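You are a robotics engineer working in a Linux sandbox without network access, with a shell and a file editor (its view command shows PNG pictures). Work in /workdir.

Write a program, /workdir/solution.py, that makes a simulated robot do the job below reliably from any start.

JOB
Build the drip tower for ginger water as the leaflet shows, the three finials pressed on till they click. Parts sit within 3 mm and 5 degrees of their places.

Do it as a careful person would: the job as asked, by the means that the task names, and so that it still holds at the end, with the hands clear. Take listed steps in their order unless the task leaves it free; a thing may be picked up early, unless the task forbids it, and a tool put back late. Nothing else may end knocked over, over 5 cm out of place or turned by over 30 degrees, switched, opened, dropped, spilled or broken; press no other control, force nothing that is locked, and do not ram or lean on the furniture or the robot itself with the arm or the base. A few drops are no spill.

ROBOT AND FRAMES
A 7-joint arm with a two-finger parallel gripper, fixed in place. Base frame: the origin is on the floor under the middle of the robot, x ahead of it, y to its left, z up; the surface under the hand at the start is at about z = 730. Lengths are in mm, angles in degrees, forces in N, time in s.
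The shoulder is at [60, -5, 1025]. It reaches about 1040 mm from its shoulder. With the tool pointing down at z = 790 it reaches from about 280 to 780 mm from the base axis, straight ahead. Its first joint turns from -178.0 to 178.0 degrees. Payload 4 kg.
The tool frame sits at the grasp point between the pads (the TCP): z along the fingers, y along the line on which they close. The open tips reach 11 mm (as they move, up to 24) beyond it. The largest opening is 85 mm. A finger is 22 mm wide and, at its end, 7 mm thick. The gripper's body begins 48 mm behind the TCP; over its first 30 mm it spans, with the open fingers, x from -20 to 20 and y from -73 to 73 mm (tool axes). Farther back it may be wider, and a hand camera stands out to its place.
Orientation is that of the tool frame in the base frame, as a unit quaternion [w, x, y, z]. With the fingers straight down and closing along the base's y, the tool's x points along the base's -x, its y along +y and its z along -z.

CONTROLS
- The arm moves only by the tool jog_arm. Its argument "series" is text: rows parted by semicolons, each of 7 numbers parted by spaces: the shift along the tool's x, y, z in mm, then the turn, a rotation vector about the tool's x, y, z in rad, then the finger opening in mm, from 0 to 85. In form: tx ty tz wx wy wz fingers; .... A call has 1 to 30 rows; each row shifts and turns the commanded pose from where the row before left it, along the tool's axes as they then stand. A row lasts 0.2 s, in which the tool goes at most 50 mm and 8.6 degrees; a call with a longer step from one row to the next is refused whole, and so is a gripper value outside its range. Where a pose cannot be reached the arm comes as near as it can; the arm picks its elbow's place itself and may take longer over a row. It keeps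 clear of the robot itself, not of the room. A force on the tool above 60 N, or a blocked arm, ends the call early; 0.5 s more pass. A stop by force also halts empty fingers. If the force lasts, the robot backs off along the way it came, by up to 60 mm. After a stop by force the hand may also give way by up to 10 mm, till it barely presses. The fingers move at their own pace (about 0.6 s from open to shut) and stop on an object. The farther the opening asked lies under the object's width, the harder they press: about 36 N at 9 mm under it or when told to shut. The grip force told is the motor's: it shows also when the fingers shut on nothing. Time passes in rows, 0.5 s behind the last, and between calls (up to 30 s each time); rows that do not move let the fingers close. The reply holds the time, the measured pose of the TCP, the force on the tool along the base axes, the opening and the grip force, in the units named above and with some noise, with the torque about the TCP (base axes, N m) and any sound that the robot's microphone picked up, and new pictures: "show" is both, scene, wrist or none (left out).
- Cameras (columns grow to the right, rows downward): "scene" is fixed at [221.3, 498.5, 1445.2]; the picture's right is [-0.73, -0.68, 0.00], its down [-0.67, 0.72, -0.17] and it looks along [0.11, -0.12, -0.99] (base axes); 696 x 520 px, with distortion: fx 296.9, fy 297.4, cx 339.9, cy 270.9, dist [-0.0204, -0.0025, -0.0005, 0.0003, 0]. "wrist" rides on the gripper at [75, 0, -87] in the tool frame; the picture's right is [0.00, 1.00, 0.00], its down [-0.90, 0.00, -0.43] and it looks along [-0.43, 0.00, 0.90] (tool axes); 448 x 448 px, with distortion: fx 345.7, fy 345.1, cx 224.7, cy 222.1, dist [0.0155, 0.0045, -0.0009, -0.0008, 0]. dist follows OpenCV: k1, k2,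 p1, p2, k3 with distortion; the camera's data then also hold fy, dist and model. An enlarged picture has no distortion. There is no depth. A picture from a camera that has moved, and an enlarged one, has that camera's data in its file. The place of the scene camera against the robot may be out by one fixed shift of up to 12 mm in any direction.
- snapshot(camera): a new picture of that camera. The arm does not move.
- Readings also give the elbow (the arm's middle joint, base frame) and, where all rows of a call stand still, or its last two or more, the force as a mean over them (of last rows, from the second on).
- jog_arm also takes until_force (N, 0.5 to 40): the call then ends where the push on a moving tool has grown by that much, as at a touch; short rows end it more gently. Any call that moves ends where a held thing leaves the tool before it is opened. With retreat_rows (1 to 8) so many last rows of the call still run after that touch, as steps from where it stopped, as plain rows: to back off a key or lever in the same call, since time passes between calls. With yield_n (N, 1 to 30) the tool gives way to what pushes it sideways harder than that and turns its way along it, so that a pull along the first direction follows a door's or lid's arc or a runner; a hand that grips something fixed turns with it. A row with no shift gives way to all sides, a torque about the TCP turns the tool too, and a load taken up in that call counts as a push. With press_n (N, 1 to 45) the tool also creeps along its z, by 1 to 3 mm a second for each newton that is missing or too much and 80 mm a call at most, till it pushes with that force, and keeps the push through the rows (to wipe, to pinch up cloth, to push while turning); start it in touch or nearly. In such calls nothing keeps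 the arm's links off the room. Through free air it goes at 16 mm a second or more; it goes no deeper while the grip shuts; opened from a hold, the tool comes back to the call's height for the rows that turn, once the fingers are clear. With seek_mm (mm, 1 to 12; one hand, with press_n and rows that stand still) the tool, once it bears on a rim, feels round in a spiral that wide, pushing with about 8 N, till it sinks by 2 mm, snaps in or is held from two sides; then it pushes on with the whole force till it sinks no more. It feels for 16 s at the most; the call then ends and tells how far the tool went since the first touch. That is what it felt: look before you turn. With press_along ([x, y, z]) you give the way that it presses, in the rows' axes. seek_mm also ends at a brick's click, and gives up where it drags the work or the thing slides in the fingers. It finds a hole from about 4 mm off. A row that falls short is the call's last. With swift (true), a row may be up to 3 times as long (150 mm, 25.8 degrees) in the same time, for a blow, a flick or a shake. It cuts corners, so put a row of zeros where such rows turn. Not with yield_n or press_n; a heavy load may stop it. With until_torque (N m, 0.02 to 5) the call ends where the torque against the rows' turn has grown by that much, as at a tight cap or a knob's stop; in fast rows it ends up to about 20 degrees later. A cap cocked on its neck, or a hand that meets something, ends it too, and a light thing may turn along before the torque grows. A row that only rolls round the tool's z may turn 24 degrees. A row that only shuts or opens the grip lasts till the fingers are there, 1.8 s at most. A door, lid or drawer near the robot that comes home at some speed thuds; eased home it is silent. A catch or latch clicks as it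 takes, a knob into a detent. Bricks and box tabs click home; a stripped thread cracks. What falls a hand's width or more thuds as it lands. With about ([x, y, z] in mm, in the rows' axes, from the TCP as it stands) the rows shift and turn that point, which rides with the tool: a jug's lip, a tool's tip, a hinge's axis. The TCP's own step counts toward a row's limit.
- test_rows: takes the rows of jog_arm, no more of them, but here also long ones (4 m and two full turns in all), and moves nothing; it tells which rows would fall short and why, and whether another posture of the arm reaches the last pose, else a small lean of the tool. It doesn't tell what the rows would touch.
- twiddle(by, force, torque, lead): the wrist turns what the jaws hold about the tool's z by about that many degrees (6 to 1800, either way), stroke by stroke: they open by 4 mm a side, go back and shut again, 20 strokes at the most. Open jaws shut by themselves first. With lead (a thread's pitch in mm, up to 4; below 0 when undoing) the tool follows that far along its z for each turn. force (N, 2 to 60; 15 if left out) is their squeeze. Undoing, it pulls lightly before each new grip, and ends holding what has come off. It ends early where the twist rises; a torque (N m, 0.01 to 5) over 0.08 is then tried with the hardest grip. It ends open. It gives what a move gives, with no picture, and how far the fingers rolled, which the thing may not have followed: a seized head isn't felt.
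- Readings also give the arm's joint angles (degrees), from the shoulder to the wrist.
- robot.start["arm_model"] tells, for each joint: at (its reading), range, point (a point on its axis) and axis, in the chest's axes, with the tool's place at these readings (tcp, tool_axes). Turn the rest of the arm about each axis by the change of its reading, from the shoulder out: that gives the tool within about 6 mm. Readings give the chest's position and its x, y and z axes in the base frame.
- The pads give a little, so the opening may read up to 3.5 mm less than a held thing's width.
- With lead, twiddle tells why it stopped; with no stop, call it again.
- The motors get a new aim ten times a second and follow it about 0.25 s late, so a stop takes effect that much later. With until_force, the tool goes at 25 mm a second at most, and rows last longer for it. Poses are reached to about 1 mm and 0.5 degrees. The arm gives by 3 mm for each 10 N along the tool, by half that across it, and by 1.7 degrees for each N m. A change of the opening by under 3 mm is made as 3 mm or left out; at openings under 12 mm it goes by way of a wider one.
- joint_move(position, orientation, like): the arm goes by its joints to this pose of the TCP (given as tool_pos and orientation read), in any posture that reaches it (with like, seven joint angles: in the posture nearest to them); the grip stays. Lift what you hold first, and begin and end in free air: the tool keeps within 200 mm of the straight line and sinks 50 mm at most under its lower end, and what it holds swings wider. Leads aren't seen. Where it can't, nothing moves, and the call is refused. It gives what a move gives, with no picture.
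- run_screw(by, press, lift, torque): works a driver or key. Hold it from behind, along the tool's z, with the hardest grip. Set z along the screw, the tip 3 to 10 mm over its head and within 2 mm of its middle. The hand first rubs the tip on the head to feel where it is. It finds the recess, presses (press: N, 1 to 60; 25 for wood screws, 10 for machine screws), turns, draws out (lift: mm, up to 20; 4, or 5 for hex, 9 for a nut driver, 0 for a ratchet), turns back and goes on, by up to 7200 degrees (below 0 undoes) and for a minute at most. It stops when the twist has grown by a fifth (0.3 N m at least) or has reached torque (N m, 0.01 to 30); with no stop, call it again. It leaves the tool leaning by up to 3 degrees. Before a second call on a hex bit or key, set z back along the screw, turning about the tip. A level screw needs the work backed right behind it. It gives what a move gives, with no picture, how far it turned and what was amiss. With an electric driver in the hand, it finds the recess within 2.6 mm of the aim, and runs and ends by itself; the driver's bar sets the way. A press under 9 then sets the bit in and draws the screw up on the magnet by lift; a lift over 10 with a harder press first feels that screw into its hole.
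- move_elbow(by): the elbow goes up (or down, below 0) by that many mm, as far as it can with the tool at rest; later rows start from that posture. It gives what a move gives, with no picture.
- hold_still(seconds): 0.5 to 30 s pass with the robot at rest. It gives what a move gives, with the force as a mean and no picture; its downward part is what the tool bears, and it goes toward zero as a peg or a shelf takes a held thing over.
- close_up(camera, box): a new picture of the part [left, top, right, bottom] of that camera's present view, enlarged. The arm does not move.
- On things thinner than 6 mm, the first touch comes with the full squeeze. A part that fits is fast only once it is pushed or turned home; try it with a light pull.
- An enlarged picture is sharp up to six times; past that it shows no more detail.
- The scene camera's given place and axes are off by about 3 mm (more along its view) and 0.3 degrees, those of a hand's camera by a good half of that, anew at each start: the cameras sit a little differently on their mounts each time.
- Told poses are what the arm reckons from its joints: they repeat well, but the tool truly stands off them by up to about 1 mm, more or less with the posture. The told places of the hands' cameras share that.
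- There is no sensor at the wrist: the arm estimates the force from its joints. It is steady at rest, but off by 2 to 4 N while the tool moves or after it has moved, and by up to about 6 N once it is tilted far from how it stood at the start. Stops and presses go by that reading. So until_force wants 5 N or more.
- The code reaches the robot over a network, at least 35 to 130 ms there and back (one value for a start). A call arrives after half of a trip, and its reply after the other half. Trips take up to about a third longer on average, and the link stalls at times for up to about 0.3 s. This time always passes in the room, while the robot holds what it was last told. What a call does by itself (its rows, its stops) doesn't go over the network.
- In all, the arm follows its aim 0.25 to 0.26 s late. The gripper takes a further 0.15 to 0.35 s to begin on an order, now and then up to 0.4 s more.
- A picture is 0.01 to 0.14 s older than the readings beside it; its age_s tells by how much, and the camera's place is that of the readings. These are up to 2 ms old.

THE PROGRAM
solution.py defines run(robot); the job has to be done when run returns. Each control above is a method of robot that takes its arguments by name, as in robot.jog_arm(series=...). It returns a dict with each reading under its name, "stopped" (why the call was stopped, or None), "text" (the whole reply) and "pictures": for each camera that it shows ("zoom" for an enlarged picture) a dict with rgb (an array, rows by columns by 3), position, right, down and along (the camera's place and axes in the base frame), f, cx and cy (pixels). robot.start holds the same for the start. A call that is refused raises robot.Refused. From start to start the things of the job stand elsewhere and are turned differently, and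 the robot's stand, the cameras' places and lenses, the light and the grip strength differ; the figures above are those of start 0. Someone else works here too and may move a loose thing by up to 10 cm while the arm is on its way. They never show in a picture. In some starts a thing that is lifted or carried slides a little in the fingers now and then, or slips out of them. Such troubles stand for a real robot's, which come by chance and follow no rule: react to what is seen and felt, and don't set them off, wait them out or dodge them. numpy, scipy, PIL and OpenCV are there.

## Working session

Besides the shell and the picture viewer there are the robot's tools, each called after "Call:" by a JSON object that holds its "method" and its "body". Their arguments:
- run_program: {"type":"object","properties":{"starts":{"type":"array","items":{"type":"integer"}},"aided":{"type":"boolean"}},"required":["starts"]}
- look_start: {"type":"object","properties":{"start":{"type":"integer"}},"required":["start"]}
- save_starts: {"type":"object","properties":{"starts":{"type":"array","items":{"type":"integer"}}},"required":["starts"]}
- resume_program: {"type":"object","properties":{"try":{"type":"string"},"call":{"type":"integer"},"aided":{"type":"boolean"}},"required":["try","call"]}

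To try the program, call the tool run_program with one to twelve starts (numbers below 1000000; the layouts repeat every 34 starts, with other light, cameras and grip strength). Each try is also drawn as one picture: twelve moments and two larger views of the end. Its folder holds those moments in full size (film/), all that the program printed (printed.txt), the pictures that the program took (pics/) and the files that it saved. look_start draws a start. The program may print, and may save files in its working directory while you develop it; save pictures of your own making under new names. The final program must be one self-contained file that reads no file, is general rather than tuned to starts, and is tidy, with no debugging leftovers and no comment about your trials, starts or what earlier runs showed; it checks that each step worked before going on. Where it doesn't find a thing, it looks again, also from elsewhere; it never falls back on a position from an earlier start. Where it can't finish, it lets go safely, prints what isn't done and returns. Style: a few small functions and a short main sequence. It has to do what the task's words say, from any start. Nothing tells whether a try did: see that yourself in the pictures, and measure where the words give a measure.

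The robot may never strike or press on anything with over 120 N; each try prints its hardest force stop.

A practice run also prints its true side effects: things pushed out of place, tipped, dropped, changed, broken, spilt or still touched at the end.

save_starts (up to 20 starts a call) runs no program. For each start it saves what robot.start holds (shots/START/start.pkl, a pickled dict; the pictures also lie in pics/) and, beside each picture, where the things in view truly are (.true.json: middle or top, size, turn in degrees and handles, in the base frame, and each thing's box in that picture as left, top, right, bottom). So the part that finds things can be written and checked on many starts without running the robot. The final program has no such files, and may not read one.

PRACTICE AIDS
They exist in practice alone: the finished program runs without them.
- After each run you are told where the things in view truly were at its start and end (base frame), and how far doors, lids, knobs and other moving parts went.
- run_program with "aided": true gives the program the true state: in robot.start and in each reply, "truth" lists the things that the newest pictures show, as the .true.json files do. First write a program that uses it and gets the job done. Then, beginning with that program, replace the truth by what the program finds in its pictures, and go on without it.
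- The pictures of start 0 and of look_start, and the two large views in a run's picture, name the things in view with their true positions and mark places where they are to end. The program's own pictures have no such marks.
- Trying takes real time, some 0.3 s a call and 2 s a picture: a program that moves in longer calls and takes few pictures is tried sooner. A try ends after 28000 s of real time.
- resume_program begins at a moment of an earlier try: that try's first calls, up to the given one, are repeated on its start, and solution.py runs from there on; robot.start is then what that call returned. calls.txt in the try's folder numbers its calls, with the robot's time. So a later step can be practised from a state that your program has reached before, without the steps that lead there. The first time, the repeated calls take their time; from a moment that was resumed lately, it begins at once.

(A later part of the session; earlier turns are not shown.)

View /workdir/v/a.png

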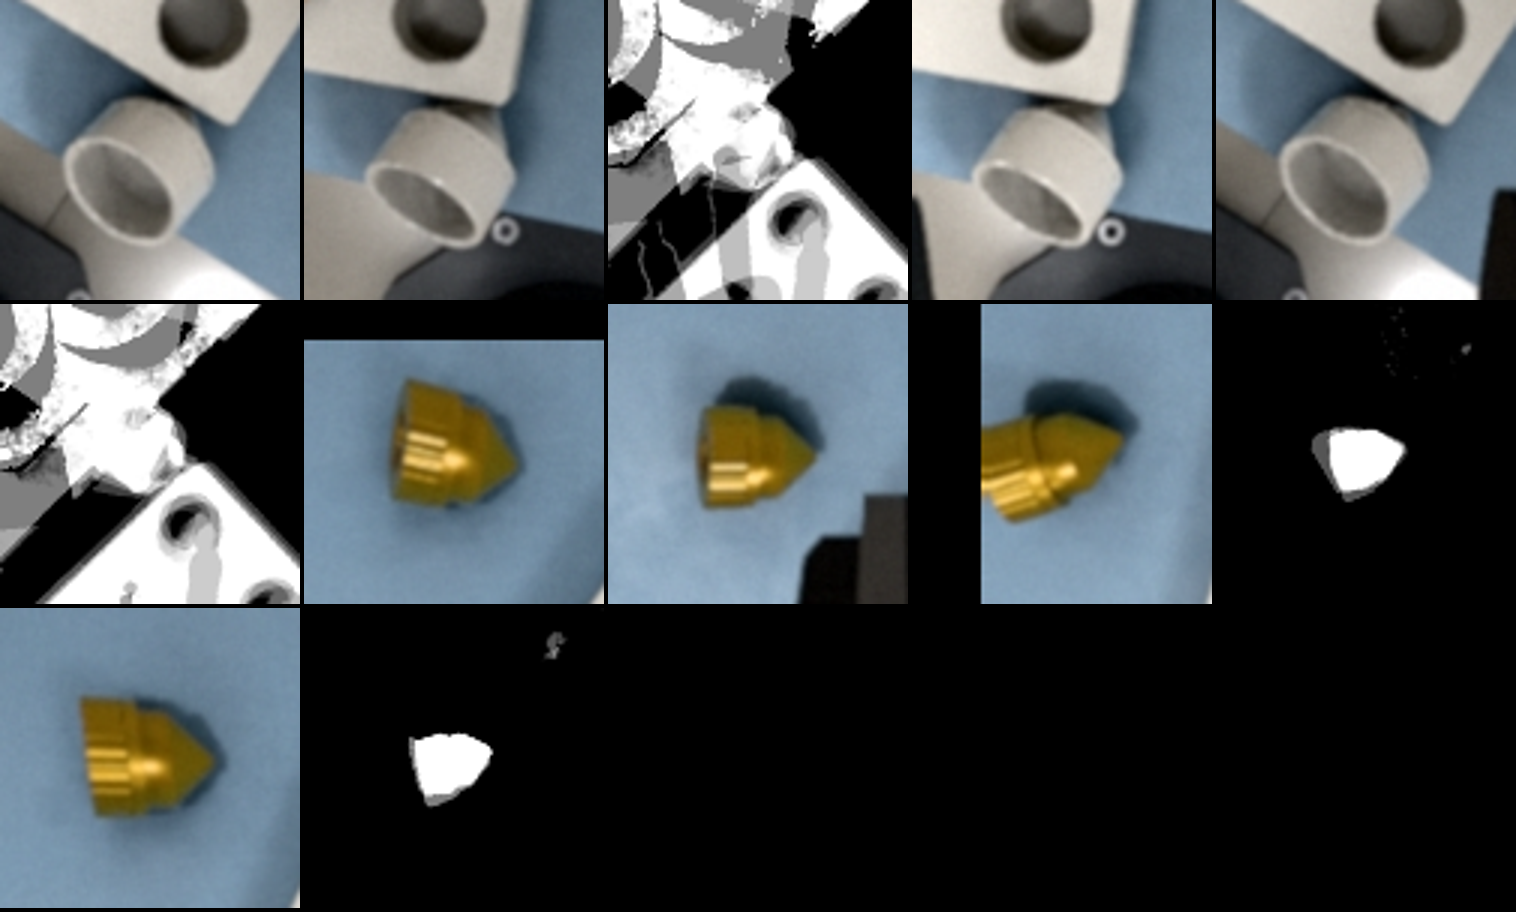

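```bash
cd /workdir && ls && wc -l src/*.py && cat build.sh && cat src/a_shapes.py src/b_vision.py
```

```text
build.sh
dev
pics
runs
shots
solution.py
src
start0
top.py
v
  283 src/a_shapes.py
  193 src/b_vision.py
  162 src/c_find.py
  165 src/d_hand.py
   55 src/e_arm.py
  181 src/f_bench.py
  231 src/g_build.py
   18 src/h_dev.py
 1288 total
#!/bin/bash
# ./build.sh -> dev build with logging; ./build.sh final -> clean build
cd /workdir
if [ "$1" = final ]; then cat src/*.py | grep -v '# DEV$' > solution.py; else cat src/*.py > solution.py; fi
python3 -c "import ast;ast.parse(open('/workdir/solution.py').read())" && wc -l solution.py
"""Builds the drip tower: finds the parts with the hand camera and sets them together in the leaflet's order.

Lengths are in mm. A pose is a 4 x 4 matrix; a part's z runs up its axis from its lowest point.
"""
from collections import Counter
from copy import copy
from functools import lru_cache
from itertools import islice

import cv2
import numpy as np
from scipy.ndimage import distance_transform_edt, maximum_filter
from scipy.optimize import least_squares
from scipy.spatial import ConvexHull
from scipy.spatial.transform import Rotation

TABLE = 730.0
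UP = np.array([0.0, 0.0, 1.0])


class Trouble(Exception):
    """A step that did not work."""


class Lost(Trouble):
    """A step that did not work, after which the table has to be looked over again."""


LOG = open("log.txt", "w")  # DEV
np.set_printoptions(precision=1, suppress=True, linewidth=200)  # DEV
def log(*a): print(*a, file=LOG, flush=True)  # DEV


# ---------------------------------------------------------------- poses

def pose(at=(0, 0, 0), turn=np.eye(3)):
    result = np.eye(4)
    result[:3, :3], result[:3, 3] = turn, at
    return result


def spin(axes, *degrees):
    return pose(turn=Rotation.from_euler(axes, degrees[0] if len(axes) == 1 else degrees, degrees=True).as_matrix())


def carry(by, points):
    return np.asarray(points, float) @ by[:3, :3].T + by[:3, 3]


def inverse(of):
    return pose(-of[:3, :3].T @ of[:3, 3], of[:3, :3].T)


def shifted(of, by):
    return pose(of[:3, 3] + by, of[:3, :3])


def twist(six):
    return pose(six[:3], Rotation.from_rotvec(six[3:]).as_matrix())


def unit(vectors):
    return vectors / (np.linalg.norm(vectors, axis=-1, keepdims=True) + 1e-9)


def bearing(vector):
    return np.degrees(np.arctan2(vector[1], vector[0]))


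def slant(of):
    return np.degrees(np.arccos(np.clip(of[2, 2], -1, 1)))


def circle(radius, height, spacing=1.5):
    """Points on a level circle, and its outward directions there."""
    angles = np.linspace(0, 2 * np.pi, max(16, int(2 * np.pi * radius / spacing)), endpoint=False)
    out = np.c_[np.cos(angles), np.sin(angles), 0 * angles]
    return out * radius + height * UP, out


# ---------------------------------------------------------------- shapes

class Round:
    """A turned part. Its profile of (radius, height) runs from the foot outwards, up and back to the axis.

    rim is the circle that shows best from above; grips are heights for the finger tips, the best first.
    """
    CELL, MARGIN = 0.25, 30

    def __init__(self, name, colour, profile, rim, grips=()):
        self.name, self.colour, self.rim, self.grips = name, colour, rim, grips
        self.profile = np.array(profile, float)
        self.radius, self.height = self.profile.max(0)
        self.middle = UP * self.height / 2
        self.reach = np.hypot(self.radius, self.height / 2)
        self.normals = unit(np.diff(self.profile, axis=0)[:, ::-1] * [1, -1])
        size = (np.array([self.height + 2 * self.MARGIN, self.radius + self.MARGIN]) / self.CELL).astype(int)
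        corners = np.round((self.profile + [0, self.MARGIN]) / self.CELL).astype(np.int32)
        solid = cv2.fillPoly(np.zeros(size, np.uint8), [corners], 1)
        self.field = (distance_transform_edt(1 - solid) - distance_transform_edt(solid)) * self.CELL

    def distance(self, points):
        cells = np.stack([points[..., 2] + self.MARGIN, np.hypot(points[..., 0], points[..., 1])], -1) / self.CELL
        kept = np.clip(cells, 0, np.array(self.field.shape) - 1)
        index = (kept + 0.49).astype(int)
        return self.field[index[..., 0], index[..., 1]] + np.linalg.norm(cells - kept, axis=-1) * self.CELL

    def edges(self, eye):
        """Points and directions of the creases and outlines that face the eye."""
        points, directions = [], []
        for (radius, height), before, after in zip(self.profile[1:-1], self.normals[:-1], self.normals[1:]):
            ring, out = circle(radius, height)
            sight = eye - ring
            first, second = (((n[0] * out + n[1] * UP) * sight).sum(1) > 0 for n in (before, after))
            shown = (first != second) | ((before @ after < 0.87) & (first | (self.colour == "glass")))
            points.append(ring[shown])
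            directions.append(np.cross(UP, out[shown]))
        for start, end, (across, upward) in zip(self.profile[:-1], self.profile[1:], self.normals):
            cosine = (across * start[0] - upward * (eye[2] - start[1])) / (across * np.hypot(*eye[:2]) + 1e-9)
            length = np.linalg.norm(end - start)
            if across > 0.1 and abs(cosine) < 0.97 and length > 1.5:
                line = start + np.outer((np.arange(int(length / 1.5)) + 0.5) / int(length / 1.5), end - start)
                for angle in np.arctan2(eye[1], eye[0]) + np.arccos(cosine) * np.array([1, -1]):
                    plane = np.array([[np.cos(angle), np.sin(angle), 0], UP])
                    points.append(line @ plane)
                    directions.append(np.tile((end - start) @ plane / length, (len(line), 1)))
        return np.vstack(points), np.vstack(directions)

    def skin(self, eye):
        """Points that face the eye and show the part's colour."""
        points = [np.zeros((0, 3))]
        for start, end, (across, upward) in zip(self.profile[:-1], self.profile[1:], self.normals):
            count = int(np.linalg.norm(end - start) / 4) + 1
            for radius, height in start + np.outer((np.arange(count) + 0.5) / count, end - start):
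                if radius > min(self.radius * 0.85, self.radius - 7 * (self.radius < 23)) and across > -0.1:
                    ring, out = circle(radius, height, 6)
                    points.append(ring[((across * out + upward * UP) * unit(eye - ring)).sum(1) > 0.4])
        return np.vstack(points)

    def hull(self):
        """Points all over the outside."""
        heights = np.linspace(0, self.height, int(self.height / 10) + 2)
        return np.vstack([circle(self.width_at(height) / 2, height, 12)[0] for height in heights])

    def width_at(self, height):
        row = self.field[int((height + self.MARGIN) / self.CELL)]
        return 2 * self.CELL * np.flatnonzero(row <= 0.3).max()

    def lying(self):
        """The poses in which it can lie on its side on the table, its middle over the origin."""
        outline = np.vstack([self.profile, self.profile * [-1, 1]])
        hull, poses = ConvexHull(outline), []
        for ends, (across, upward, offset) in zip(outline[hull.simplices], hull.equations):
            if across > 0.5 and np.linalg.norm(ends[0] - ends[1]) > max(9, self.height / 6):
                turn = spin("y", np.degrees(np.arctan2(across, -upward)))
                poses.append(shifted(turn, (TABLE - offset) * UP - carry(turn, self.middle) * [1, 1, 0]))
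        return poses


class Plate:
    """A flat part with round corners; holes are (x, y, radius, chamfer), the large one first."""

    def __init__(self, name, colour, size, holes=(), corner=12):
        self.name, self.colour, self.holes = name, colour, holes
        self.size, self.height = np.array(size, float), size[2]
        self.middle = UP * self.height / 2
        self.reach = self.radius = np.linalg.norm(self.size) / 2 - 4
        ring, out = circle(corner, self.height)
        points, outs = [ring + np.sign(out) * (self.size / 2 - corner)], [out]
        for out in np.array([[1, 0, 0], [0, 1, 0], [-1, 0, 0], [0, -1, 0]]):
            along = np.cross(UP, out)
            half = abs(along) @ self.size / 2 - corner - 1
            points.append(out * self.size / 2 + np.outer(np.arange(-half, half, 2.5), along) + self.height * UP)
            outs.append(np.tile(out, (len(points[-1]), 1)))
        self.outline, self.out = np.vstack(points), np.vstack(outs)

    def distance(self, points):
        beyond = abs(points - self.middle) - self.size / 2
        result = np.linalg.norm(np.maximum(beyond, 0), axis=-1) + np.minimum(beyond.max(-1), 0)
        for x, y, radius, _ in self.holes[:1]:
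            inside = np.maximum(radius - np.hypot(points[..., 0] - x, points[..., 1] - y), 0)
            result = np.where(inside > 0, np.hypot(inside, np.maximum(result, 0)), result)
        return result

    def edges(self, eye):
        facing = (self.out * unit(eye - self.outline)).sum(1) > 0.1
        points, outs = [self.outline, self.outline[facing] - self.height * UP], [self.out, self.out[facing]]
        for x, y, radius, chamfer in self.holes:
            for ring, out in (circle(radius, self.height - chamfer, 1), circle(radius + chamfer, self.height, 2)):
                points.append(ring + [x, y, 0])
                outs.append(out)
        return np.vstack(points), np.cross(UP, np.vstack(outs))

    def skin(self, eye):
        grid = np.stack(np.meshgrid(*(np.linspace(4 - half, half - 4, 9) for half in self.size[:2] / 2), self.height), -1)
        points = grid.reshape(-1, 3)
        for x, y, radius, _ in self.holes:
            points = points[np.hypot(points[:, 0] - x, points[:, 1] - y) > radius + 4]
        return points

    def hull(self):
        return np.vstack([self.outline[::5], self.outline[::5] - self.height * UP])


def basket(name, colour, top):
    return Round(name, colour, [(0, 0), (21.9, 0), (22.9, 1), (22.9, 6), (27.05, 6), (27.05, top - 0.6), (26.5, top), (24.7, top),
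                                (23.5, top - 1.2), (23.5, top - 8), (0, top - 8)], rim=(27, top), grips=(top - 16, top - 12))


AXIS = np.array([0.0, -15.0, 0.0])
POST_PLACES = [AXIS + carry(spin("z", angle), [60, 0, 0]) for angle in (90, 210, 330)]
POST_HOLES = [(x, y, 5.45, 1.1) for x, y, _ in POST_PLACES]

BASE = Plate("base", "neutral", (156, 140, 22), [(0, -15, 29.8, 1.2)] + POST_HOLES)
DECK = Plate("deck", "wood", (132, 118, 12), [(0, -15, 18, 1.2)] + POST_HOLES)
RACK = Plate("rack", "neutral", (215, 137, 34), corner=5)
LEAFLET = Plate("leaflet", "neutral", (440, 310, 6))
CARAFE = Round("carafe", "glass", [(0, 0), (29.1, 0), (29.1, 45), (27, 62), (25.2, 62), (27, 45), (27, 4), (0, 4)],
               rim=(26.6, 62), grips=(28, 36))
PALE_POST = Round("pale post", "wood", [(0, 0), (4, 0), (5, 1), (5, 14), (9, 14), (9, 99), (5, 99), (5, 122), (4, 123), (0, 123)],
                  rim=(9, 99), grips=(70, 82, 55))
DARK_POST = Round("dark post", "wood", [(0, 0), (9, 0), (9, 122), (5, 122), (5, 143), (4, 144), (0, 144)],
                  rim=(9, 122), grips=(93, 105, 78))
FUNNEL = Round("funnel", "neutral", [(0, 0), (4, 0), (17.4, 18), (17.4, 28), (27.05, 28), (27.05, 55.4), (26.5, 56), (24.7, 56),
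                                     (23.5, 54.8), (23.5, 32), (0, 32)], rim=(27, 56), grips=(35, 42))
FILTER = Round("filter disc", "neutral", [(0, 0), (22.5, 0), (22.5, 2.5), (6.4, 2.5), (6.4, 16), (5.4, 17), (0, 17)],
               rim=(22.5, 2.5), grips=(10,))
GINGER = basket("ginger basket", "magenta", 34)
CUMIN = basket("cumin basket", "green", 26)
LEMON = basket("lemon peel basket", "gold", 26)
FINIAL = Round("finial", "gold", [(0, 0), (10.5, 0), (10.5, 12), (9.7, 15.5), (7.4, 18.9), (4, 21.2), (0, 22)], rim=(10.5, 13), grips=(4, 7))
VALVE = Round("valve", "gold", [(0, 0), (2.5, 0), (17.4, 18.5), (17.4, 28), (20.9, 28), (20.9, 47.4), (20.3, 48), (11.9, 48),
                                (10.6, 46.7), (10.6, 34), (0, 34)], rim=(20.8, 48), grips=(32, 37))
TANK = Round("tank", "glass", [(0, 0), (9.7, 0), (9.7, 12), (23, 12), (28.9, 18), (28.9, 74), (25.8, 74), (25.8, 18), (0, 18)],
             rim=(28.9, 74), grips=(44, 54))
LID = Round("lid", "wood", [(0, 0), (24, 0), (25, 1), (25, 6), (29.3, 6), (29.3, 14), (8, 14), (10.9, 25), (8.2, 28), (0, 28)],
            rim=(29.3, 14), grips=(17, 20))
RING = Round("ring", "neutral", [(0, 0), (29, 0), (29, 18), (11.5, 18), (10.3, 16.8), (10.3, 1), (0, 1)], rim=(29, 18))

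# The leaflet's steps: the part, the place of its foot in the base's frame, and how far it slides into or onto its seat.
STEPS = [(CARAFE, AXIS + 18 * UP, 4),
         *[(PALE_POST, place + 8 * UP, 14) for place in POST_PLACES],
         (DECK, 107 * UP, 24),
         (FUNNEL, AXIS + 91 * UP, 28),
         (FILTER, AXIS + 123 * UP, 24),
         (GINGER, AXIS + 141 * UP, 6),
         (CUMIN, AXIS + 169 * UP, 6),
         (LEMON, AXIS + 189 * UP, 6),
         *[(DARK_POST, place + 119 * UP, 12) for place in POST_PLACES],
         (DECK, 241 * UP, 22),
         *[(FINIAL, place + 253 * UP, 10) for place in POST_PLACES],
         (VALVE, AXIS + 225 * UP, 28),
         (TANK, AXIS + 261 * UP, 12),
         (LID, AXIS + 327 * UP, 6)]
STOCK = Counter([BASE, RACK, RING] + [shape for shape, _, _ in STEPS])
RACK_PLACES = [(side * x, y, 0) for side in (1, -1) for x in (-83.5, -33.5, 16.5) for y in (-31, 31)]
NESTS = {  # how high over the table a part stands in a holder
    (RACK, PALE_POST): 20, (RACK, DARK_POST): 12, (RACK, FUNNEL): 6, (RACK, VALVE): 6, (RING, TANK): 1}


class Thing:
    """A shape at a pose."""

    def __init__(self, shape, at):
        self.shape, self.pose = shape, at

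    @property
    def middle(self):
        return carry(self.pose, self.shape.middle)

    def moved(self, by):
        return Thing(self.shape, by @ self.pose)

    def distance(self, points):
        return self.shape.distance(carry(inverse(self.pose), points))

    def covers(self, point, margin):
        """Whether the point lies in the thing's bulk, or over or under it."""
        heights = np.linspace(TABLE, TABLE + 150, 31)
        local = carry(inverse(self.pose), np.c_[np.tile(point[:2], (31, 1)), heights]) - self.shape.middle
        if isinstance(self.shape, Plate):
            return (abs(local) < self.shape.size / 2 + [margin, margin, 3]).all(1).any()
        return ((np.hypot(*local.T[:2]) < self.shape.radius + margin) & (abs(local[:, 2]) < self.shape.height / 2 + 3)).any()


# ---------------------------------------------------------------- pictures

CAMERA = np.array([75.0, 0.0, -87.0])  # in the tool's frame
NEUTRAL = np.array([0.18, -0.14])  # log of red / green and of blue / green of a grey thing, less the table's
HUES = {"table": (142, 40, 0.11), "gold": (-84, 19, 0.25), "wood": (-56, 19, 0.2), "magenta": (20, 40, 0.3), "green": (-140, 35, 0.3)}


def chroma_of(log_rgb):
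    return log_rgb[..., [0, 2]] - log_rgb[..., [1]]


def table_chroma(pictures):
    """The table's colour in this light: it is the bluest large thing in view."""
    pixels = np.log(np.vstack([cv2.blur(p["rgb"], (3, 3))[::4, ::4].reshape(-1, 3) for p in pictures]) + 10.0)
    pixels = pixels[pixels[:, 1] > np.log(70)]
    blueness = pixels[:, 2] - pixels[:, 0]
    return np.median(chroma_of(pixels[blueness > np.percentile(blueness, 88) - 0.15]), axis=0)


def sample(image, pixels):
    flat = pixels.reshape(-1, 2).astype(np.float32)
    padded = np.pad(flat, ((0, 512 - len(flat) % 512), (0, 0))).reshape(-1, 512, 2)
    values = cv2.remap(image, padded, None, cv2.INTER_LINEAR)
    return values.reshape(-1, *image.shape[2:])[:len(flat)].reshape(*pixels.shape[:-1], *image.shape[2:])


class View:
    """A picture freed of distortion, with its camera's pose and the pixels that the fingers leave free."""

    def __init__(self, picture, tool, opening, tint, offset, correction):
        self.lens = np.array([[picture["f"], 0, picture["cx"]], [0, picture.get("fy", picture["f"]), picture["cy"]], [0, 0, 1]])
        rgb = picture["rgb"].astype(np.float32)
        if "dist" in picture:
            maps = cv2.initUndistortRectifyMap(self.lens, np.array(picture["dist"]), None, self.lens, rgb.shape[1::-1], cv2.CV_32F)
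            rgb = np.maximum(cv2.remap(rgb, *maps, cv2.INTER_CUBIC, borderMode=cv2.BORDER_REPLICATE), 0)
        self.rgb, self.tint, self.cache = rgb, tint, {}
        axes = Rotation.from_matrix(np.c_[picture["right"], picture["down"], picture["along"]]).as_matrix()
        self.told = pose(picture["position"] - offset, axes)
        self.camera = self.told @ correction
        self.free = np.pad(np.ones(np.array(rgb.shape[:2]) - 8, np.float32), 4)
        for corners, wide in finger_blocks(opening):
            block = prism(corners, wide, 100)[:, None] + 1.5 * np.r_[np.eye(3), -np.eye(3)]
            pixels = np.clip(self.project(carry(tool, block.reshape(-1, 3))), -5000, 5000)
            cv2.fillConvexPoly(self.free, cv2.convexHull(pixels.astype(np.int32)), 0)

    @property
    def eye(self):
        return self.camera[:3, 3]

    def project(self, points):
        seen = carry(inverse(self.camera), points) @ self.lens.T
        return seen[..., :2] / np.maximum(seen[..., 2:], 5)

    def pixel_size(self, point):
        return max(carry(inverse(self.camera), point)[2], 20) / self.lens[0, 0]

    def blurred(self, blur):
        return np.log(cv2.GaussianBlur(self.rgb, (0, 0), blur) + 10)

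    def gradients(self, blur):
        """The colour's slopes along columns and rows, in units of the picture's grain."""
        if ("slope", blur) not in self.cache:
            image = np.sqrt(cv2.GaussianBlur(self.rgb, (0, 0), blur) + 25)
            slopes = [cv2.Sobel(image, cv2.CV_32F, *order) for order in ((1, 0), (0, 1))]
            grain = np.percentile(np.sqrt((slopes[0] ** 2 + slopes[1] ** 2).sum(2))[self.rgb.max(2) > 50], 35) + 0.02
            self.cache["slope", blur] = [slope / grain for slope in slopes]
        return self.cache["slope", blur]

    def edge_ways(self, blur):
        """Cosine and sine of twice each pixel's edge angle, fading where there is no edge."""
        if ("way", blur) not in self.cache:
            x, y = self.gradients(blur)
            xx, yy, xy = (x * x).sum(2), (y * y).sum(2), (x * y).sum(2)
            self.cache["way", blur] = np.dstack([xx - yy, 2 * xy]) * (self.free / (xx + yy + 9))[..., None]
        return self.cache["way", blur]

    def colour(self, name):
        """How much each pixel is of this colour, from 0 to 1."""
        if name not in self.cache:
            image = self.blurred(0.7)
            u, v = np.moveaxis(chroma_of(image) - self.tint - NEUTRAL, -1, 0)
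            if name == "neutral":
                match = np.clip((0.13 - np.hypot(u, v)) / 0.05, 0, 1) * (image[..., 1] > np.log(45))
            elif name == "glass":
                match = np.clip((0.32 - np.hypot(u + 0.08, v - 0.05)) / 0.1, 0, 1)
            else:
                hue, spread, least = HUES[name]
                off = abs((np.degrees(np.arctan2(v, u)) - hue + 180) % 360 - 180)
                match = np.clip((spread - off) / 6 + 0.5, 0, 1) * np.clip(np.hypot(u, v) / least * 2 - 1, 0, 1)
            self.cache[name] = (match * self.free).astype(np.float32)
        return self.cache[name]


# ---------------------------------------------------------------- fitting shapes to pictures

RAY_STEPS = np.geomspace(2, 260, 50)


def in_sight(view, points, blockers):
    shown = sample(view.free, view.project(points)) > 0.99
    ways = unit(view.eye - points)
    for thing in blockers:
        near = shown & (np.linalg.norm(np.cross(thing.middle - points, ways), axis=1) < thing.shape.reach + 5)
        if thing.shape.colour != "glass" and near.any():
            shown[near] = thing.distance(points[near, None] + ways[near, None] * RAY_STEPS[:, None]).min(1) > -0.5
    return shown


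def outline(view, things, others=()):
    """The visible edge points of the things, and the edges' directions there."""
    edges = [(thing.pose, *thing.shape.edges(carry(inverse(thing.pose), view.eye))) for thing in things]
    points = np.vstack([carry(at, points) for at, points, _ in edges])
    directions = np.vstack([directions @ at[:3, :3].T for at, _, directions in edges])
    shown = in_sight(view, points, {*things, *others})
    return points[shown], directions[shown]


def across_edges(view, points, directions):
    pixels = view.project(points)
    return pixels, unit(view.project(points + 0.2 * directions) - pixels)[:, ::-1] * [1, -1]


def nearest_edges(view, pixels, normals, reach):
    """For each pixel, the offset along its normal to the likeliest edge within reach, and that edge's weight."""
    steps = np.linspace(-1, 1, 2 * int(min(reach * 2.5 + 2, 30)) + 1) * (reach * 2.5 + 1)
    spots = pixels[:, None] + normals[:, None] * steps[:, None]
    x, y = (sample(slope, spots) for slope in view.gradients(0.9))
    nx, ny = normals[:, :1, None], normals[:, 1:, None]
    over, along = ((x * nx + y * ny) ** 2).sum(2), ((x * ny - y * nx) ** 2).sum(2)
    before, peak, after = np.sqrt(over[:, :-2]), np.sqrt(over[:, 1:-1]), np.sqrt(over[:, 2:])
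    offsets = steps[1:-1] + (steps[1] - steps[0]) * (after - before) / (2 * np.maximum(2 * peak - before - after, 1e-6))
    clearness = np.maximum((over - 2 * along) / (over + 6), 0)[:, 1:-1] * (peak > before) * (peak >= after)
    weights = clearness * np.exp(-0.5 * (offsets / reach) ** 2)
    rows, best = np.arange(len(pixels)), (weights * peak ** 0.4).argmax(1)
    return np.where(weights[rows, best] > 0, offsets[rows, best], 0), weights[rows, best]


def refine(views, things, freedom, others=(), axes=np.eye(3), reach=2.0):
    """Draws the things' edges onto the pictures', all as one. freedom: how far they may shift and turn along the axes.

    Returns the move that does it and the share of the edges that the pictures then bear out.
    """
    scale = np.r_[freedom[:3], np.radians(freedom[3:])]
    pivot, change, support = pose(things[0].middle, axes), np.zeros(6), 0.0
    others = [thing for thing in others if thing not in things]

    def move(by):
        return pivot @ twist(by * scale) @ inverse(pivot)

    for step, narrowing in enumerate((1, 1, 0.6, 0.4, 0.25, 0.15, 0.1, 0.1)):
        if step in (0, 3):
            drawn = move(change)
            outlines = [(view, *outline(view, [thing.moved(drawn) for thing in things], others)) for view in views]
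        since, *nudged = (move(change + 0.01 * row) @ inverse(drawn) for row in np.eye(7, 6, -1))
        matrix, vector, found = np.eye(6), -change, []
        for view, points, directions in outlines:
            if len(points) >= 8:
                size = view.pixel_size(things[0].middle)
                spread = max(reach * narrowing / size, 0.35 / size, 0.9)
                pixels, normals = across_edges(view, carry(since, points), directions @ since[:3, :3].T)
                offsets, weights = nearest_edges(view, pixels, normals, spread)
                slopes = np.stack([((view.project(carry(by, points)) - pixels) * normals).sum(1) / 0.01 for by in nudged])
                weighted = slopes * weights / (2 * spread) ** 2
                matrix, vector, found = matrix + weighted @ slopes.T, vector + weighted @ offsets, found + list(weights)
        change, support = change + np.linalg.solve(matrix, vector), sum(found) / max(len(found), 30)
    return move(change), support


def slide(views, things, span, others=(), axes=np.eye(3)[:2]):
    """Tries the things at every shift within span along two axes; returns the best move and how well the edges agree there."""
    step = max(0.6, span / 25, 1.1 * min(view.pixel_size(things[0].middle) for view in views))
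    line = np.arange(-int(span / step), int(span / step) + 1) * step
    shifts = np.stack(np.meshgrid(line, line), -1).reshape(-1, 2) @ axes
    total, count = np.zeros(len(shifts)), 0
    for view in views:
        points, directions = outline(view, things, others)
        points, directions = (values[::len(points) // 150 + 1] for values in (points, directions))
        if len(points):
            x, y = across_edges(view, points, directions)[1].T
            blur = 1.0 if view.pixel_size(things[0].middle) > 0.33 else 2.0
            ways = sample(view.edge_ways(blur), view.project(points[:, None] + shifts))
            total, count = total + np.einsum("psc,cp->s", ways, [x * x - y * y, 2 * x * y]), count + len(points)
    return pose(shifts[total.argmax()]), total.max() / max(count, 30)


def colour_share(views, thing, others=()):
    shares = []
    for view in views:
        points = carry(thing.pose, thing.shape.skin(carry(inverse(thing.pose), view.eye)))
        shares += list(sample(view.colour(thing.shape.colour), view.project(points))[in_sight(view, points, {thing, *others})])
    return np.mean(shares) if shares else 0.0
```

```bash
cd /workdir && cat src/c_find.py src/d_hand.py src/e_arm.py
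```

```text
# ---------------------------------------------------------------- finding things

class Chart:
    """A level grid on which the pictures are laid over one another."""

    def __init__(self, views, middle, span, cell=2.0):
        line = np.arange(-span, span + 1, cell)
        self.views, self.cell = views, cell
        self.places = np.stack(np.meshgrid(middle[0] + line, middle[1] + line, 0), -1)[:, :, 0]

    def laid(self, height, layer):
        """The mean over the pictures of a layer, as it shows at this height."""
        total, count = 0, 0
        for view in self.views:
            plane = view.lens @ inverse(view.camera)[:3] @ np.c_[np.eye(4, 2) * self.cell, [*self.places[0, 0, :2], height, 1]]
            values, free = (cv2.warpPerspective(image, plane, self.places.shape[1::-1], flags=cv2.INTER_LINEAR | cv2.WARP_INVERSE_MAP)
                            for image in (layer(view), view.free))
            total, count = total + np.atleast_3d(values), count + free
        return np.squeeze(total / np.maximum(count, 1)[..., None])

    def colour(self, name, height):
        return self.laid(height, lambda view: view.colour(name))

    def round_mean(self, image, inner, outer, weight=np.ones_like):
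        line = np.arange(-int(outer / self.cell), int(outer / self.cell) + 1) * self.cell
        x, y = np.meshgrid(line, line)
        band = np.clip(np.minimum(np.hypot(x, y) - inner, outer - np.hypot(x, y)) / self.cell, 0, 1)
        return cv2.filter2D(image, -1, band * weight(2 * np.arctan2(y, x)) / band.sum())

    def peaks(self, score):
        rows, columns = np.nonzero((score == maximum_filter(score, 9)) & (score > 0.1))
        return self.places[rows, columns][np.argsort(-score[rows, columns])]

    def rims(self, shape):
        """Where a circle like the shape's rim shows in its colour, the likeliest place first."""
        radius, height = shape.rim

        def ways(view):
            turn = np.radians(2 * bearing(view.camera[:, 0]))
            return view.edge_ways(1.0) @ np.float32([[np.cos(turn), np.sin(turn)], [np.sin(turn), -np.cos(turn)]])

        edges, band = self.laid(TABLE + height + 2, ways), (radius - self.cell, radius + self.cell)
        score = self.round_mean(edges[..., 0], *band, np.cos) + self.round_mean(edges[..., 1], *band, np.sin)
        return self.peaks(score * self.round_mean(maximum_filter(self.colour(shape.colour, TABLE + height), 3), *band))

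    def blobs(self, shape):
        """Where a patch of the shape's size and colour shows against the table, the likeliest place first."""
        height, size = TABLE + shape.radius * 0.8, min(shape.radius, shape.height / 2)
        colour = self.colour(shape.colour, height) * (1 - 0.7 * self.colour("table", height))
        return self.peaks(self.round_mean(colour, -2, size) - self.round_mean(colour, 1.4 * size + 4, 2 * size + 8))

    def matches(self, image, pattern, span, yaws):
        """The level poses at which a pattern of weights, given as a function of x and y, fits the image best."""
        line = np.arange(-int(span / self.cell), int(span / self.cell) + 1) * self.cell
        grid = np.stack(np.meshgrid(line, line, 0), -1)[:, :, 0]
        scores = np.stack([cv2.filter2D(image, -1, pattern(*np.moveaxis(carry(spin("z", -yaw), grid), -1, 0)[:2])) for yaw in yaws])
        for spot in self.peaks(scores.max(0)):
            column, row, _ = np.round((spot - self.places[0, 0]) / self.cell).astype(int)
            yield pose(spot + TABLE * UP) @ spin("z", yaws[scores[:, row, column].argmax()])

    def boxes(self, shape):
        def pattern(x, y):
            beyond = np.maximum(abs(x) - shape.size[0] / 2, abs(y) - shape.size[1] / 2)
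            inner, outer = (beyond < 0) * (0.25 + (beyond > -10)), (beyond > 0) & (beyond < 10)
            return inner / inner.sum() - outer / outer.sum()

        return self.matches(self.colour(shape.colour, TABLE + shape.height), pattern, shape.reach + 20, range(0, 180, 3))

    def leaflet(self):
        """The leaflet leans back from a long straight foot that has table before it and at both ends."""
        def pattern(x, y):
            around = (abs(x) < 250) & (abs(y) < 30) & ((y < 0) | (abs(x) > 215))
            sheet = (abs(x) < 205) & (y > 0) & (y < 60)
            return around * (1 + 4 * (y > 0)) / around.sum() - sheet / sheet.sum()

        foot = next(self.matches(2 * self.colour("table", TABLE) - 1, pattern, 260, range(-130, 50, 2)))
        return Thing(LEAFLET, foot @ spin("x", 60) @ pose([0, LEAFLET.size[1] / 2, -LEAFLET.height]))

    def table_outline(self):
        table = cv2.erode(np.uint8(self.colour("table", TABLE) > 0.6), np.ones((3, 3)))
        _, labels, stats, _ = cv2.connectedComponentsWithStats(table)
        return cv2.convexHull(np.float32(self.places[labels == 1 + stats[1:, -1].argmax()][:, :2]))


def best_views(views, point, count=4):
    """The sharpest pictures of a point."""
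    showing = [view for view in views if sample(view.free, view.project(point + 12 * np.eye(3))).min() > 0.99]
    showing.sort(key=lambda view: view.pixel_size(point))
    return [view for view in showing[:count] if view.pixel_size(point) < 2 * showing[0].pixel_size(point)]


def freedom_of(thing):
    """How far from a first guess a thing at rest may be, along and about the base axes."""
    if thing.shape is DECK:
        return [4, 4, 4, 4, 4, 4]
    if isinstance(thing.shape, Plate):
        return [4, 4, 0.01, 0.01, 0.01, 3]
    return [3, 3, 0.01, 0.01, 0.01, 0.01] if slant(thing.pose) < 15 else [3, 3, 0.7, 1.5, 1.5, 8]


def likeness(views, thing, known):
    """How well the pictures bear out the thing's edges and colour, from 0 to 1."""
    edges = np.mean([refine([view], [thing], [0.3, 0.3, 0.01, 0.01, 0.01, 0.01], known, reach=1)[1] for view in views])
    return edges * min(1, 0.1 + 1.3 * colour_share(views, thing, known))


def best_fit(views, guesses, span, known):
    """The best of several guesses at one thing, drawn onto the pictures, after its likeness."""
    views = best_views(views, guesses[0].middle)
    if not views:
        return 0.0, guesses[0]
    move, _, thing = max(((*slide(views, [guess], span, known), guess) for guess in guesses), key=lambda entry: entry[1])
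    thing = thing.moved(move)
    for reach in (4, 2):
        thing = thing.moved(refine(views, [thing], freedom_of(thing), known, reach=reach)[0])
    return likeness(views, thing, known), thing


def overlap(thing, other):
    """Whether two things would take up the same room."""
    if (thing.shape, other.shape) in NESTS or (other.shape, thing.shape) in NESTS:
        return False
    return thing.covers(other.middle, other.shape.radius * 0.2) or other.covers(thing.middle, thing.shape.radius * 0.2)


def standing_at(shape, spot, known):
    """The shape upright at a spot, on the table or in its holder."""
    lifts = [NESTS[thing.shape, shape] for thing in known if (thing.shape, shape) in NESTS and thing.covers(spot, 0)]
    return Thing(shape, pose([*spot[:2], TABLE + max(lifts, default=0)]))


def standing_guesses(chart, shape, known):
    """Yields the guesses at one thing after the other, each with the span over which to slide them."""
    if isinstance(shape, Plate):
        lifts, turns = ((0, 11), range(0, 360, 90)) if shape is DECK else ((0,), (0, 180))
        for at in chart.boxes(shape):
            yield [Thing(shape, shifted(at, lift * UP) @ spin("z", turn)) for turn in turns for lift in lifts], 8
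    elif shape in (PALE_POST, DARK_POST):
        for rack in (thing for thing in known if thing.shape is RACK):
            for spot in carry(rack.pose, RACK_PLACES):
                yield [standing_at(shape, spot, known)], 7
    if isinstance(shape, Round):
        for spot in chart.rims(shape):
            yield [standing_at(shape, spot, known)], 4


def lying_guesses(chart, shape, known):
    for spot in chart.blobs(shape) if isinstance(shape, Round) else ():
        yield [Thing(shape, pose(spot) @ spin("z", yaw) @ rest) for rest in shape.lying() for yaw in range(0, 360, 15)], 14


def likeliest(fits, known, least, spare=0):
    """Those of the fits, best first, that have room and are still missing from the stock."""
    chosen = []
    for score, thing in sorted(fits, key=lambda fit: -fit[0]):
        present = known + [thing for _, thing in chosen]
        missing = STOCK[thing.shape] + spare - sum(other.shape is thing.shape for other in present)
        if score > least and missing > 0 and not any(overlap(thing, other) for other in present):
            chosen.append((score, thing))
    return chosen


# ---------------------------------------------------------------- the shape and reach of the arm

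SHOULDER = np.array([60.0, 0.0, 1025.0])
UPPER_ARM, FOREARM, HAND = 420.8, 314.4, 309.4


def tip_reach(opening):
    """How far the finger tips stand beyond the tool's point at this opening."""
    return np.sqrt(57.0 ** 2 - (opening / 2 - 6.5) ** 2) - 33.0


def finger_blocks(opening):
    """The fingers as outlines of (y, z) in the tool's frame, each with half its width: pad, then links."""
    half, tip = opening / 2, tip_reach(opening)
    pad = [(half, tip), (half + 7, tip), (half + 7, tip - 5), (half + 13, tip - 8), (half + 13, tip - 38), (half, tip - 38)]
    links = [(half, tip - 38), (half + 28, tip - 43), (58 + 0.4 * half, -72), (42, -92), (6, -60)]
    return [(np.array(corners) * [side, 1], wide) for corners, wide in ((pad, 11), (links, 19)) for side in (1, -1)]


def prism(corners, wide, spacing):
    """Points on an outline of (y, z) that is drawn out along x to both sides."""
    sides = zip(corners, np.roll(corners, -1, 0))
    around = np.vstack([np.linspace(a, b, int(np.linalg.norm(b - a) / spacing) + 1, endpoint=False) for a, b in sides])
    return np.vstack([np.c_[np.full(len(around), x), around] for x in np.linspace(-wide, wide, int(2 * wide / spacing) + 2)])


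def block(front, back, wide, low, high):
    corners = np.array([(wide, low), (wide, high), (-wide, high), (-wide, low)], float)
    return prism(corners, abs(front - back) / 2, 12) + [(front + back) / 2, 0, 0]


HAND_BODY = np.vstack([block(30, -30, 42, -48, -100), block(97, 60, 22, -82, -116), block(-38, -58, 19, -85, -120),
                       block(78, 30, 46, -136, -170), *(circle(42, z, 15)[0] for z in range(-100, -260, -20))])


@lru_cache(maxsize=None)
def hand_points(opening):
    return np.vstack([prism(corners, wide, 6 if wide < 15 else 11) for corners, wide in finger_blocks(opening)] + [HAND_BODY])


def joints_for(tool, spare=0):
    """The joint angles that reach this pose with the elbow up, or None; spare keeps them further from their limits."""
    wrist = tool[:3, 3] - HAND * tool[:3, 2] - SHOULDER
    span = np.linalg.norm(wrist)
    if not 290 < span < 729 - 1.5 * spare:
        return None
    swing = np.arctan2(wrist[1], wrist[0])
    lift = np.arccos(wrist[2] / span) - np.arccos((UPPER_ARM ** 2 + span ** 2 - FOREARM ** 2) / (2 * UPPER_ARM * span))
    bend = np.pi - np.arccos((UPPER_ARM ** 2 + FOREARM ** 2 - span ** 2) / (2 * UPPER_ARM * FOREARM))
    rest = Rotation.from_euler("ZY", [swing, lift + bend]).as_matrix().T @ tool[:3, :3] * [-1, -1, 1]
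    angles = np.degrees([swing, lift, 0, bend, -np.arctan2(rest[1, 2], rest[0, 2]), np.arccos(np.clip(rest[2, 2], -1, 1)),
                         -np.arctan2(rest[2, 1], -rest[2, 0])])
    return angles if 12 < angles[5] < 116 - spare and abs(angles[4]) < 120 and abs(angles[6]) < 172 - 4 * spare else None


def tool_for(angles):
    """The tool's pose at these joint angles, and points along the forearm."""
    swing, lift, _, bend, turn, nod, roll = angles
    elbow = pose(SHOULDER) @ spin("ZY", swing, lift) @ pose(UPPER_ARM * UP) @ spin("y", bend)
    tool = elbow @ pose(FOREARM * UP) @ spin("ZYZ", -turn, nod, 180 - roll) @ pose(HAND * UP)
    return tool, carry(elbow, np.outer(np.linspace(0, FOREARM, 9), UP))


def gap(points, things):
    """The least distance of the points from the things and from the table, as far as it is under 40."""
    least, low, high = min(points[:, 2].min() - TABLE + 2, 40), points.min(0), points.max(0)
    for thing in things:
        middle, reach = thing.middle, thing.shape.reach + 45
        if (middle > low - reach).all() and (middle < high + reach).all():
            near = points[(abs(points - middle) < reach).all(1)]
            least = min(least, thing.distance(near).min(initial=least))
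    return least


def clearance(tools, points, things):
    """The least room for the forearm and for points that ride with the tool, over these poses; below 0 out of reach."""
    postures = [joints_for(tool) for tool in tools]
    if any(angles is None for angles in postures):
        return -50
    forearm = np.vstack([tool_for(angles)[1] for angles in postures[::2]])
    room = min((thing.distance(forearm).min() - 65 for thing in things if thing.middle[2] > 850), default=40)
    return min(room, gap(np.vstack([carry(tool, points) for tool in tools]), things))


# ---------------------------------------------------------------- planning grips and ways

class Hold:
    """A way to hold a part: the tool's pose in the part's frame, the width between the pads, and how awkward it is."""

    def __init__(self, shape, tips, heading, lean, width, cost):
        self.tool = pose(tips + 5 * UP) @ spin("ZY", heading, 180 - lean) @ pose((5 - tip_reach(width)) * UP)
        self.shape, self.width, self.cost = shape, round(width), cost + (lean / 22) ** 2
        self.opening = self.width + (4 if shape is FILTER else 12)


def holds_for(shape):
    """A deck is pinched between its large hole and an edge, a turned part across its axis."""
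    holds = []
    if shape is DECK:
        for heading, side, cost in ((0, 74, 0), (90, 66, 0.3), (270, 66, 0.3), (180, 44, 0.8)):
            for lean in range(-24, 25, 6):
                chord, low = np.sqrt(18 ** 2 - (11 / np.cos(np.radians(lean))) ** 2), 1.5 + 10 * np.sin(np.radians(abs(lean)))
                tips = AXIS + carry(spin("z", heading), [0, (side + chord) / 2, low])
                holds += [Hold(shape, tips, heading + flip, lean, side - chord, cost + (lean / 15) ** 2) for flip in (0, 180)]
    else:
        for rank, height in enumerate(shape.grips):
            width = max(shape.width_at(level) for level in np.arange(height, min(height + 15, shape.height)))
            holds += [Hold(shape, height * UP, 0, lean, width, 0.4 * rank + 0.2 * (lean > 0)) for lean in range(-64, 65, 8)]
    return sorted(holds, key=lambda hold: hold.cost)


def column(tool, height):
    return [shifted(tool, rise * UP) for rise in np.linspace(0, 1, 7) ** 1.5 * height]


def best_tool(hold, part, things, rise, avoid=()):
    """The best tool pose for this hold on a part, with room to come and go from straight above, after its cost."""
    options = []
    for turn in (0,) if part.shape is DECK else range(0, 360, 15):
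        tool = part.pose @ spin("z", turn) @ hold.tool
        angles, above = joints_for(tool, 3), joints_for(shifted(tool, rise * UP), 3)
        if angles is not None and above is not None and angles[1] > -10 and abs(tool[2, 1]) < 0.25:
            cost = ((180 - slant(tool)) / 30) ** 2 + (angles[6] / 130) ** 2 + max(0, 35 - angles[3]) / 10 + 3 * abs(tool[2, 1])
            options.append((cost + sum(4 * max(0, tool[:3, 1] @ other[:3, 1]) ** 4 for other in avoid), tool))
    best = np.inf, None
    for cost, tool in sorted(options, key=lambda option: option[0]):
        if cost < best[0]:
            room = min(clearance(column(tool, rise), hand_points(hold.opening), things + [part]),
                       clearance([tool], hand_points(hold.width), things))
            if room > (-2.5 if part.shape is FILTER else 1.5) and cost + max(0, 5 - room) < best[0]:
                best = cost + max(0, 5 - room), tool
    return best


def raised(tool, height):
    """Poses from this one straight up to a height, drawn in towards the shoulder where they would be out of reach."""
    way = [tool]
    while way[-1][2, 3] < height:
        inward = unit((SHOULDER - way[-1][:3, 3]) * [1, 1, 0])
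        steps = (shifted(way[-1], 20 * UP + pull * inward) for pull in range(0, 60, 5))
        way.append(next((step for step in steps if joints_for(step, 2) is not None), None))
        if way[-1] is None:
            return way[:-1]
    return way


def way_between(start, goal, points, things):
    """The lowest clear way: up, across by the joints, and down."""
    ways = []
    for height in range(880, 1240, 40):
        up, down = raised(start, height), raised(goal, height)[::-1]
        ends = [joints_for(up[-1]), joints_for(down[0])]
        if ends[0] is not None and ends[1] is not None:
            count = int(max(abs(ends[1] - ends[0]).max() / 6, np.linalg.norm(up[-1][:3, 3] - down[0][:3, 3]) / 25)) + 2
            across = [tool_for(angles)[0] for angles in np.linspace(*ends, count)]
            lowest = min(carry(tool, points)[:, 2].min() for tool in across) - TABLE - 125
            ways.append((min(lowest, clearance(across, points, things) - 30, clearance(up + down, points, things) - 1), up, across, down))
            if ways[-1][0] >= 0:
                break
    room, *way = max(ways, key=lambda entry: entry[0], default=(-50,))
    if room < -20:
        raise Trouble("there is no clear way for the hand")
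    return way


# ---------------------------------------------------------------- moving the arm

class Arm:
    """The robot, with the pose it was last sent to (aim) and the pose it reads (at)."""

    def __init__(self, robot):
        self.robot, self.opening, self.snaps = robot, 85, 0
        self.note(robot.start)
        self.aim = self.at

    def note(self, reply):
        self.reply = reply
        self.snaps += any(sound in str(reply.get("heard")) for sound in ("snap", "click"))
        log("  HEARD", reply["heard"], reply["time"]) if reply.get("heard") else 0  # DEV
        self.at = pose(reply["tool_pos"], Rotation.from_quat(np.roll(reply["orientation"], -1)).as_matrix())

    def send(self, rows, **options):
        series = ";".join(" ".join(f"{value:.5f}" for value in (*row, self.opening)) for row in rows)
        self.note(self.robot.jog_arm(series=series, **options))

    def jog(self, way, step=35, **options):
        """Moves through the poses in straight lines; returns whether it came to the end."""
        rows = []
        for goal in way:
            change = inverse(self.aim) @ goal
            turn = Rotation.from_matrix(change[:3, :3]).as_rotvec()
            count = int(max(np.linalg.norm(change[:3, 3]) / step, np.linalg.norm(turn) / 0.13)) + 1
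            rows += [np.r_[Rotation.from_rotvec(-turn * row / count).apply(change[:3, 3]), turn] / count for row in range(count)]
            self.aim = goal
        for first in range(0, len(rows), 30):
            self.send(rows[first:first + 30], **options)
            if self.reply["stopped"]:
                break
        arrived = not self.reply["stopped"] and np.linalg.norm(self.at[:3, 3] - self.aim[:3, 3]) < 6
        if not arrived:
            self.aim = self.at
        return arrived

    def settle(self, tool):
        """Takes up the elbow-up posture at a pose in free air; returns whether it could."""
        try:
            self.note(self.robot.joint_move(position=tool[:3, 3].tolist(), like=joints_for(tool).tolist(),
                                            orientation=np.roll(Rotation.from_matrix(tool[:3, :3]).as_quat(), 1).tolist()))
        except self.robot.Refused:
            return False
        self.aim = self.at if self.reply["stopped"] else tool
        return not self.reply["stopped"]

    def fingers(self, opening):
        """Sets the opening and returns the width that the fingers come to."""
        self.opening = opening
        self.send(np.zeros((1, 6)))
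        return self.reply["width"]
```

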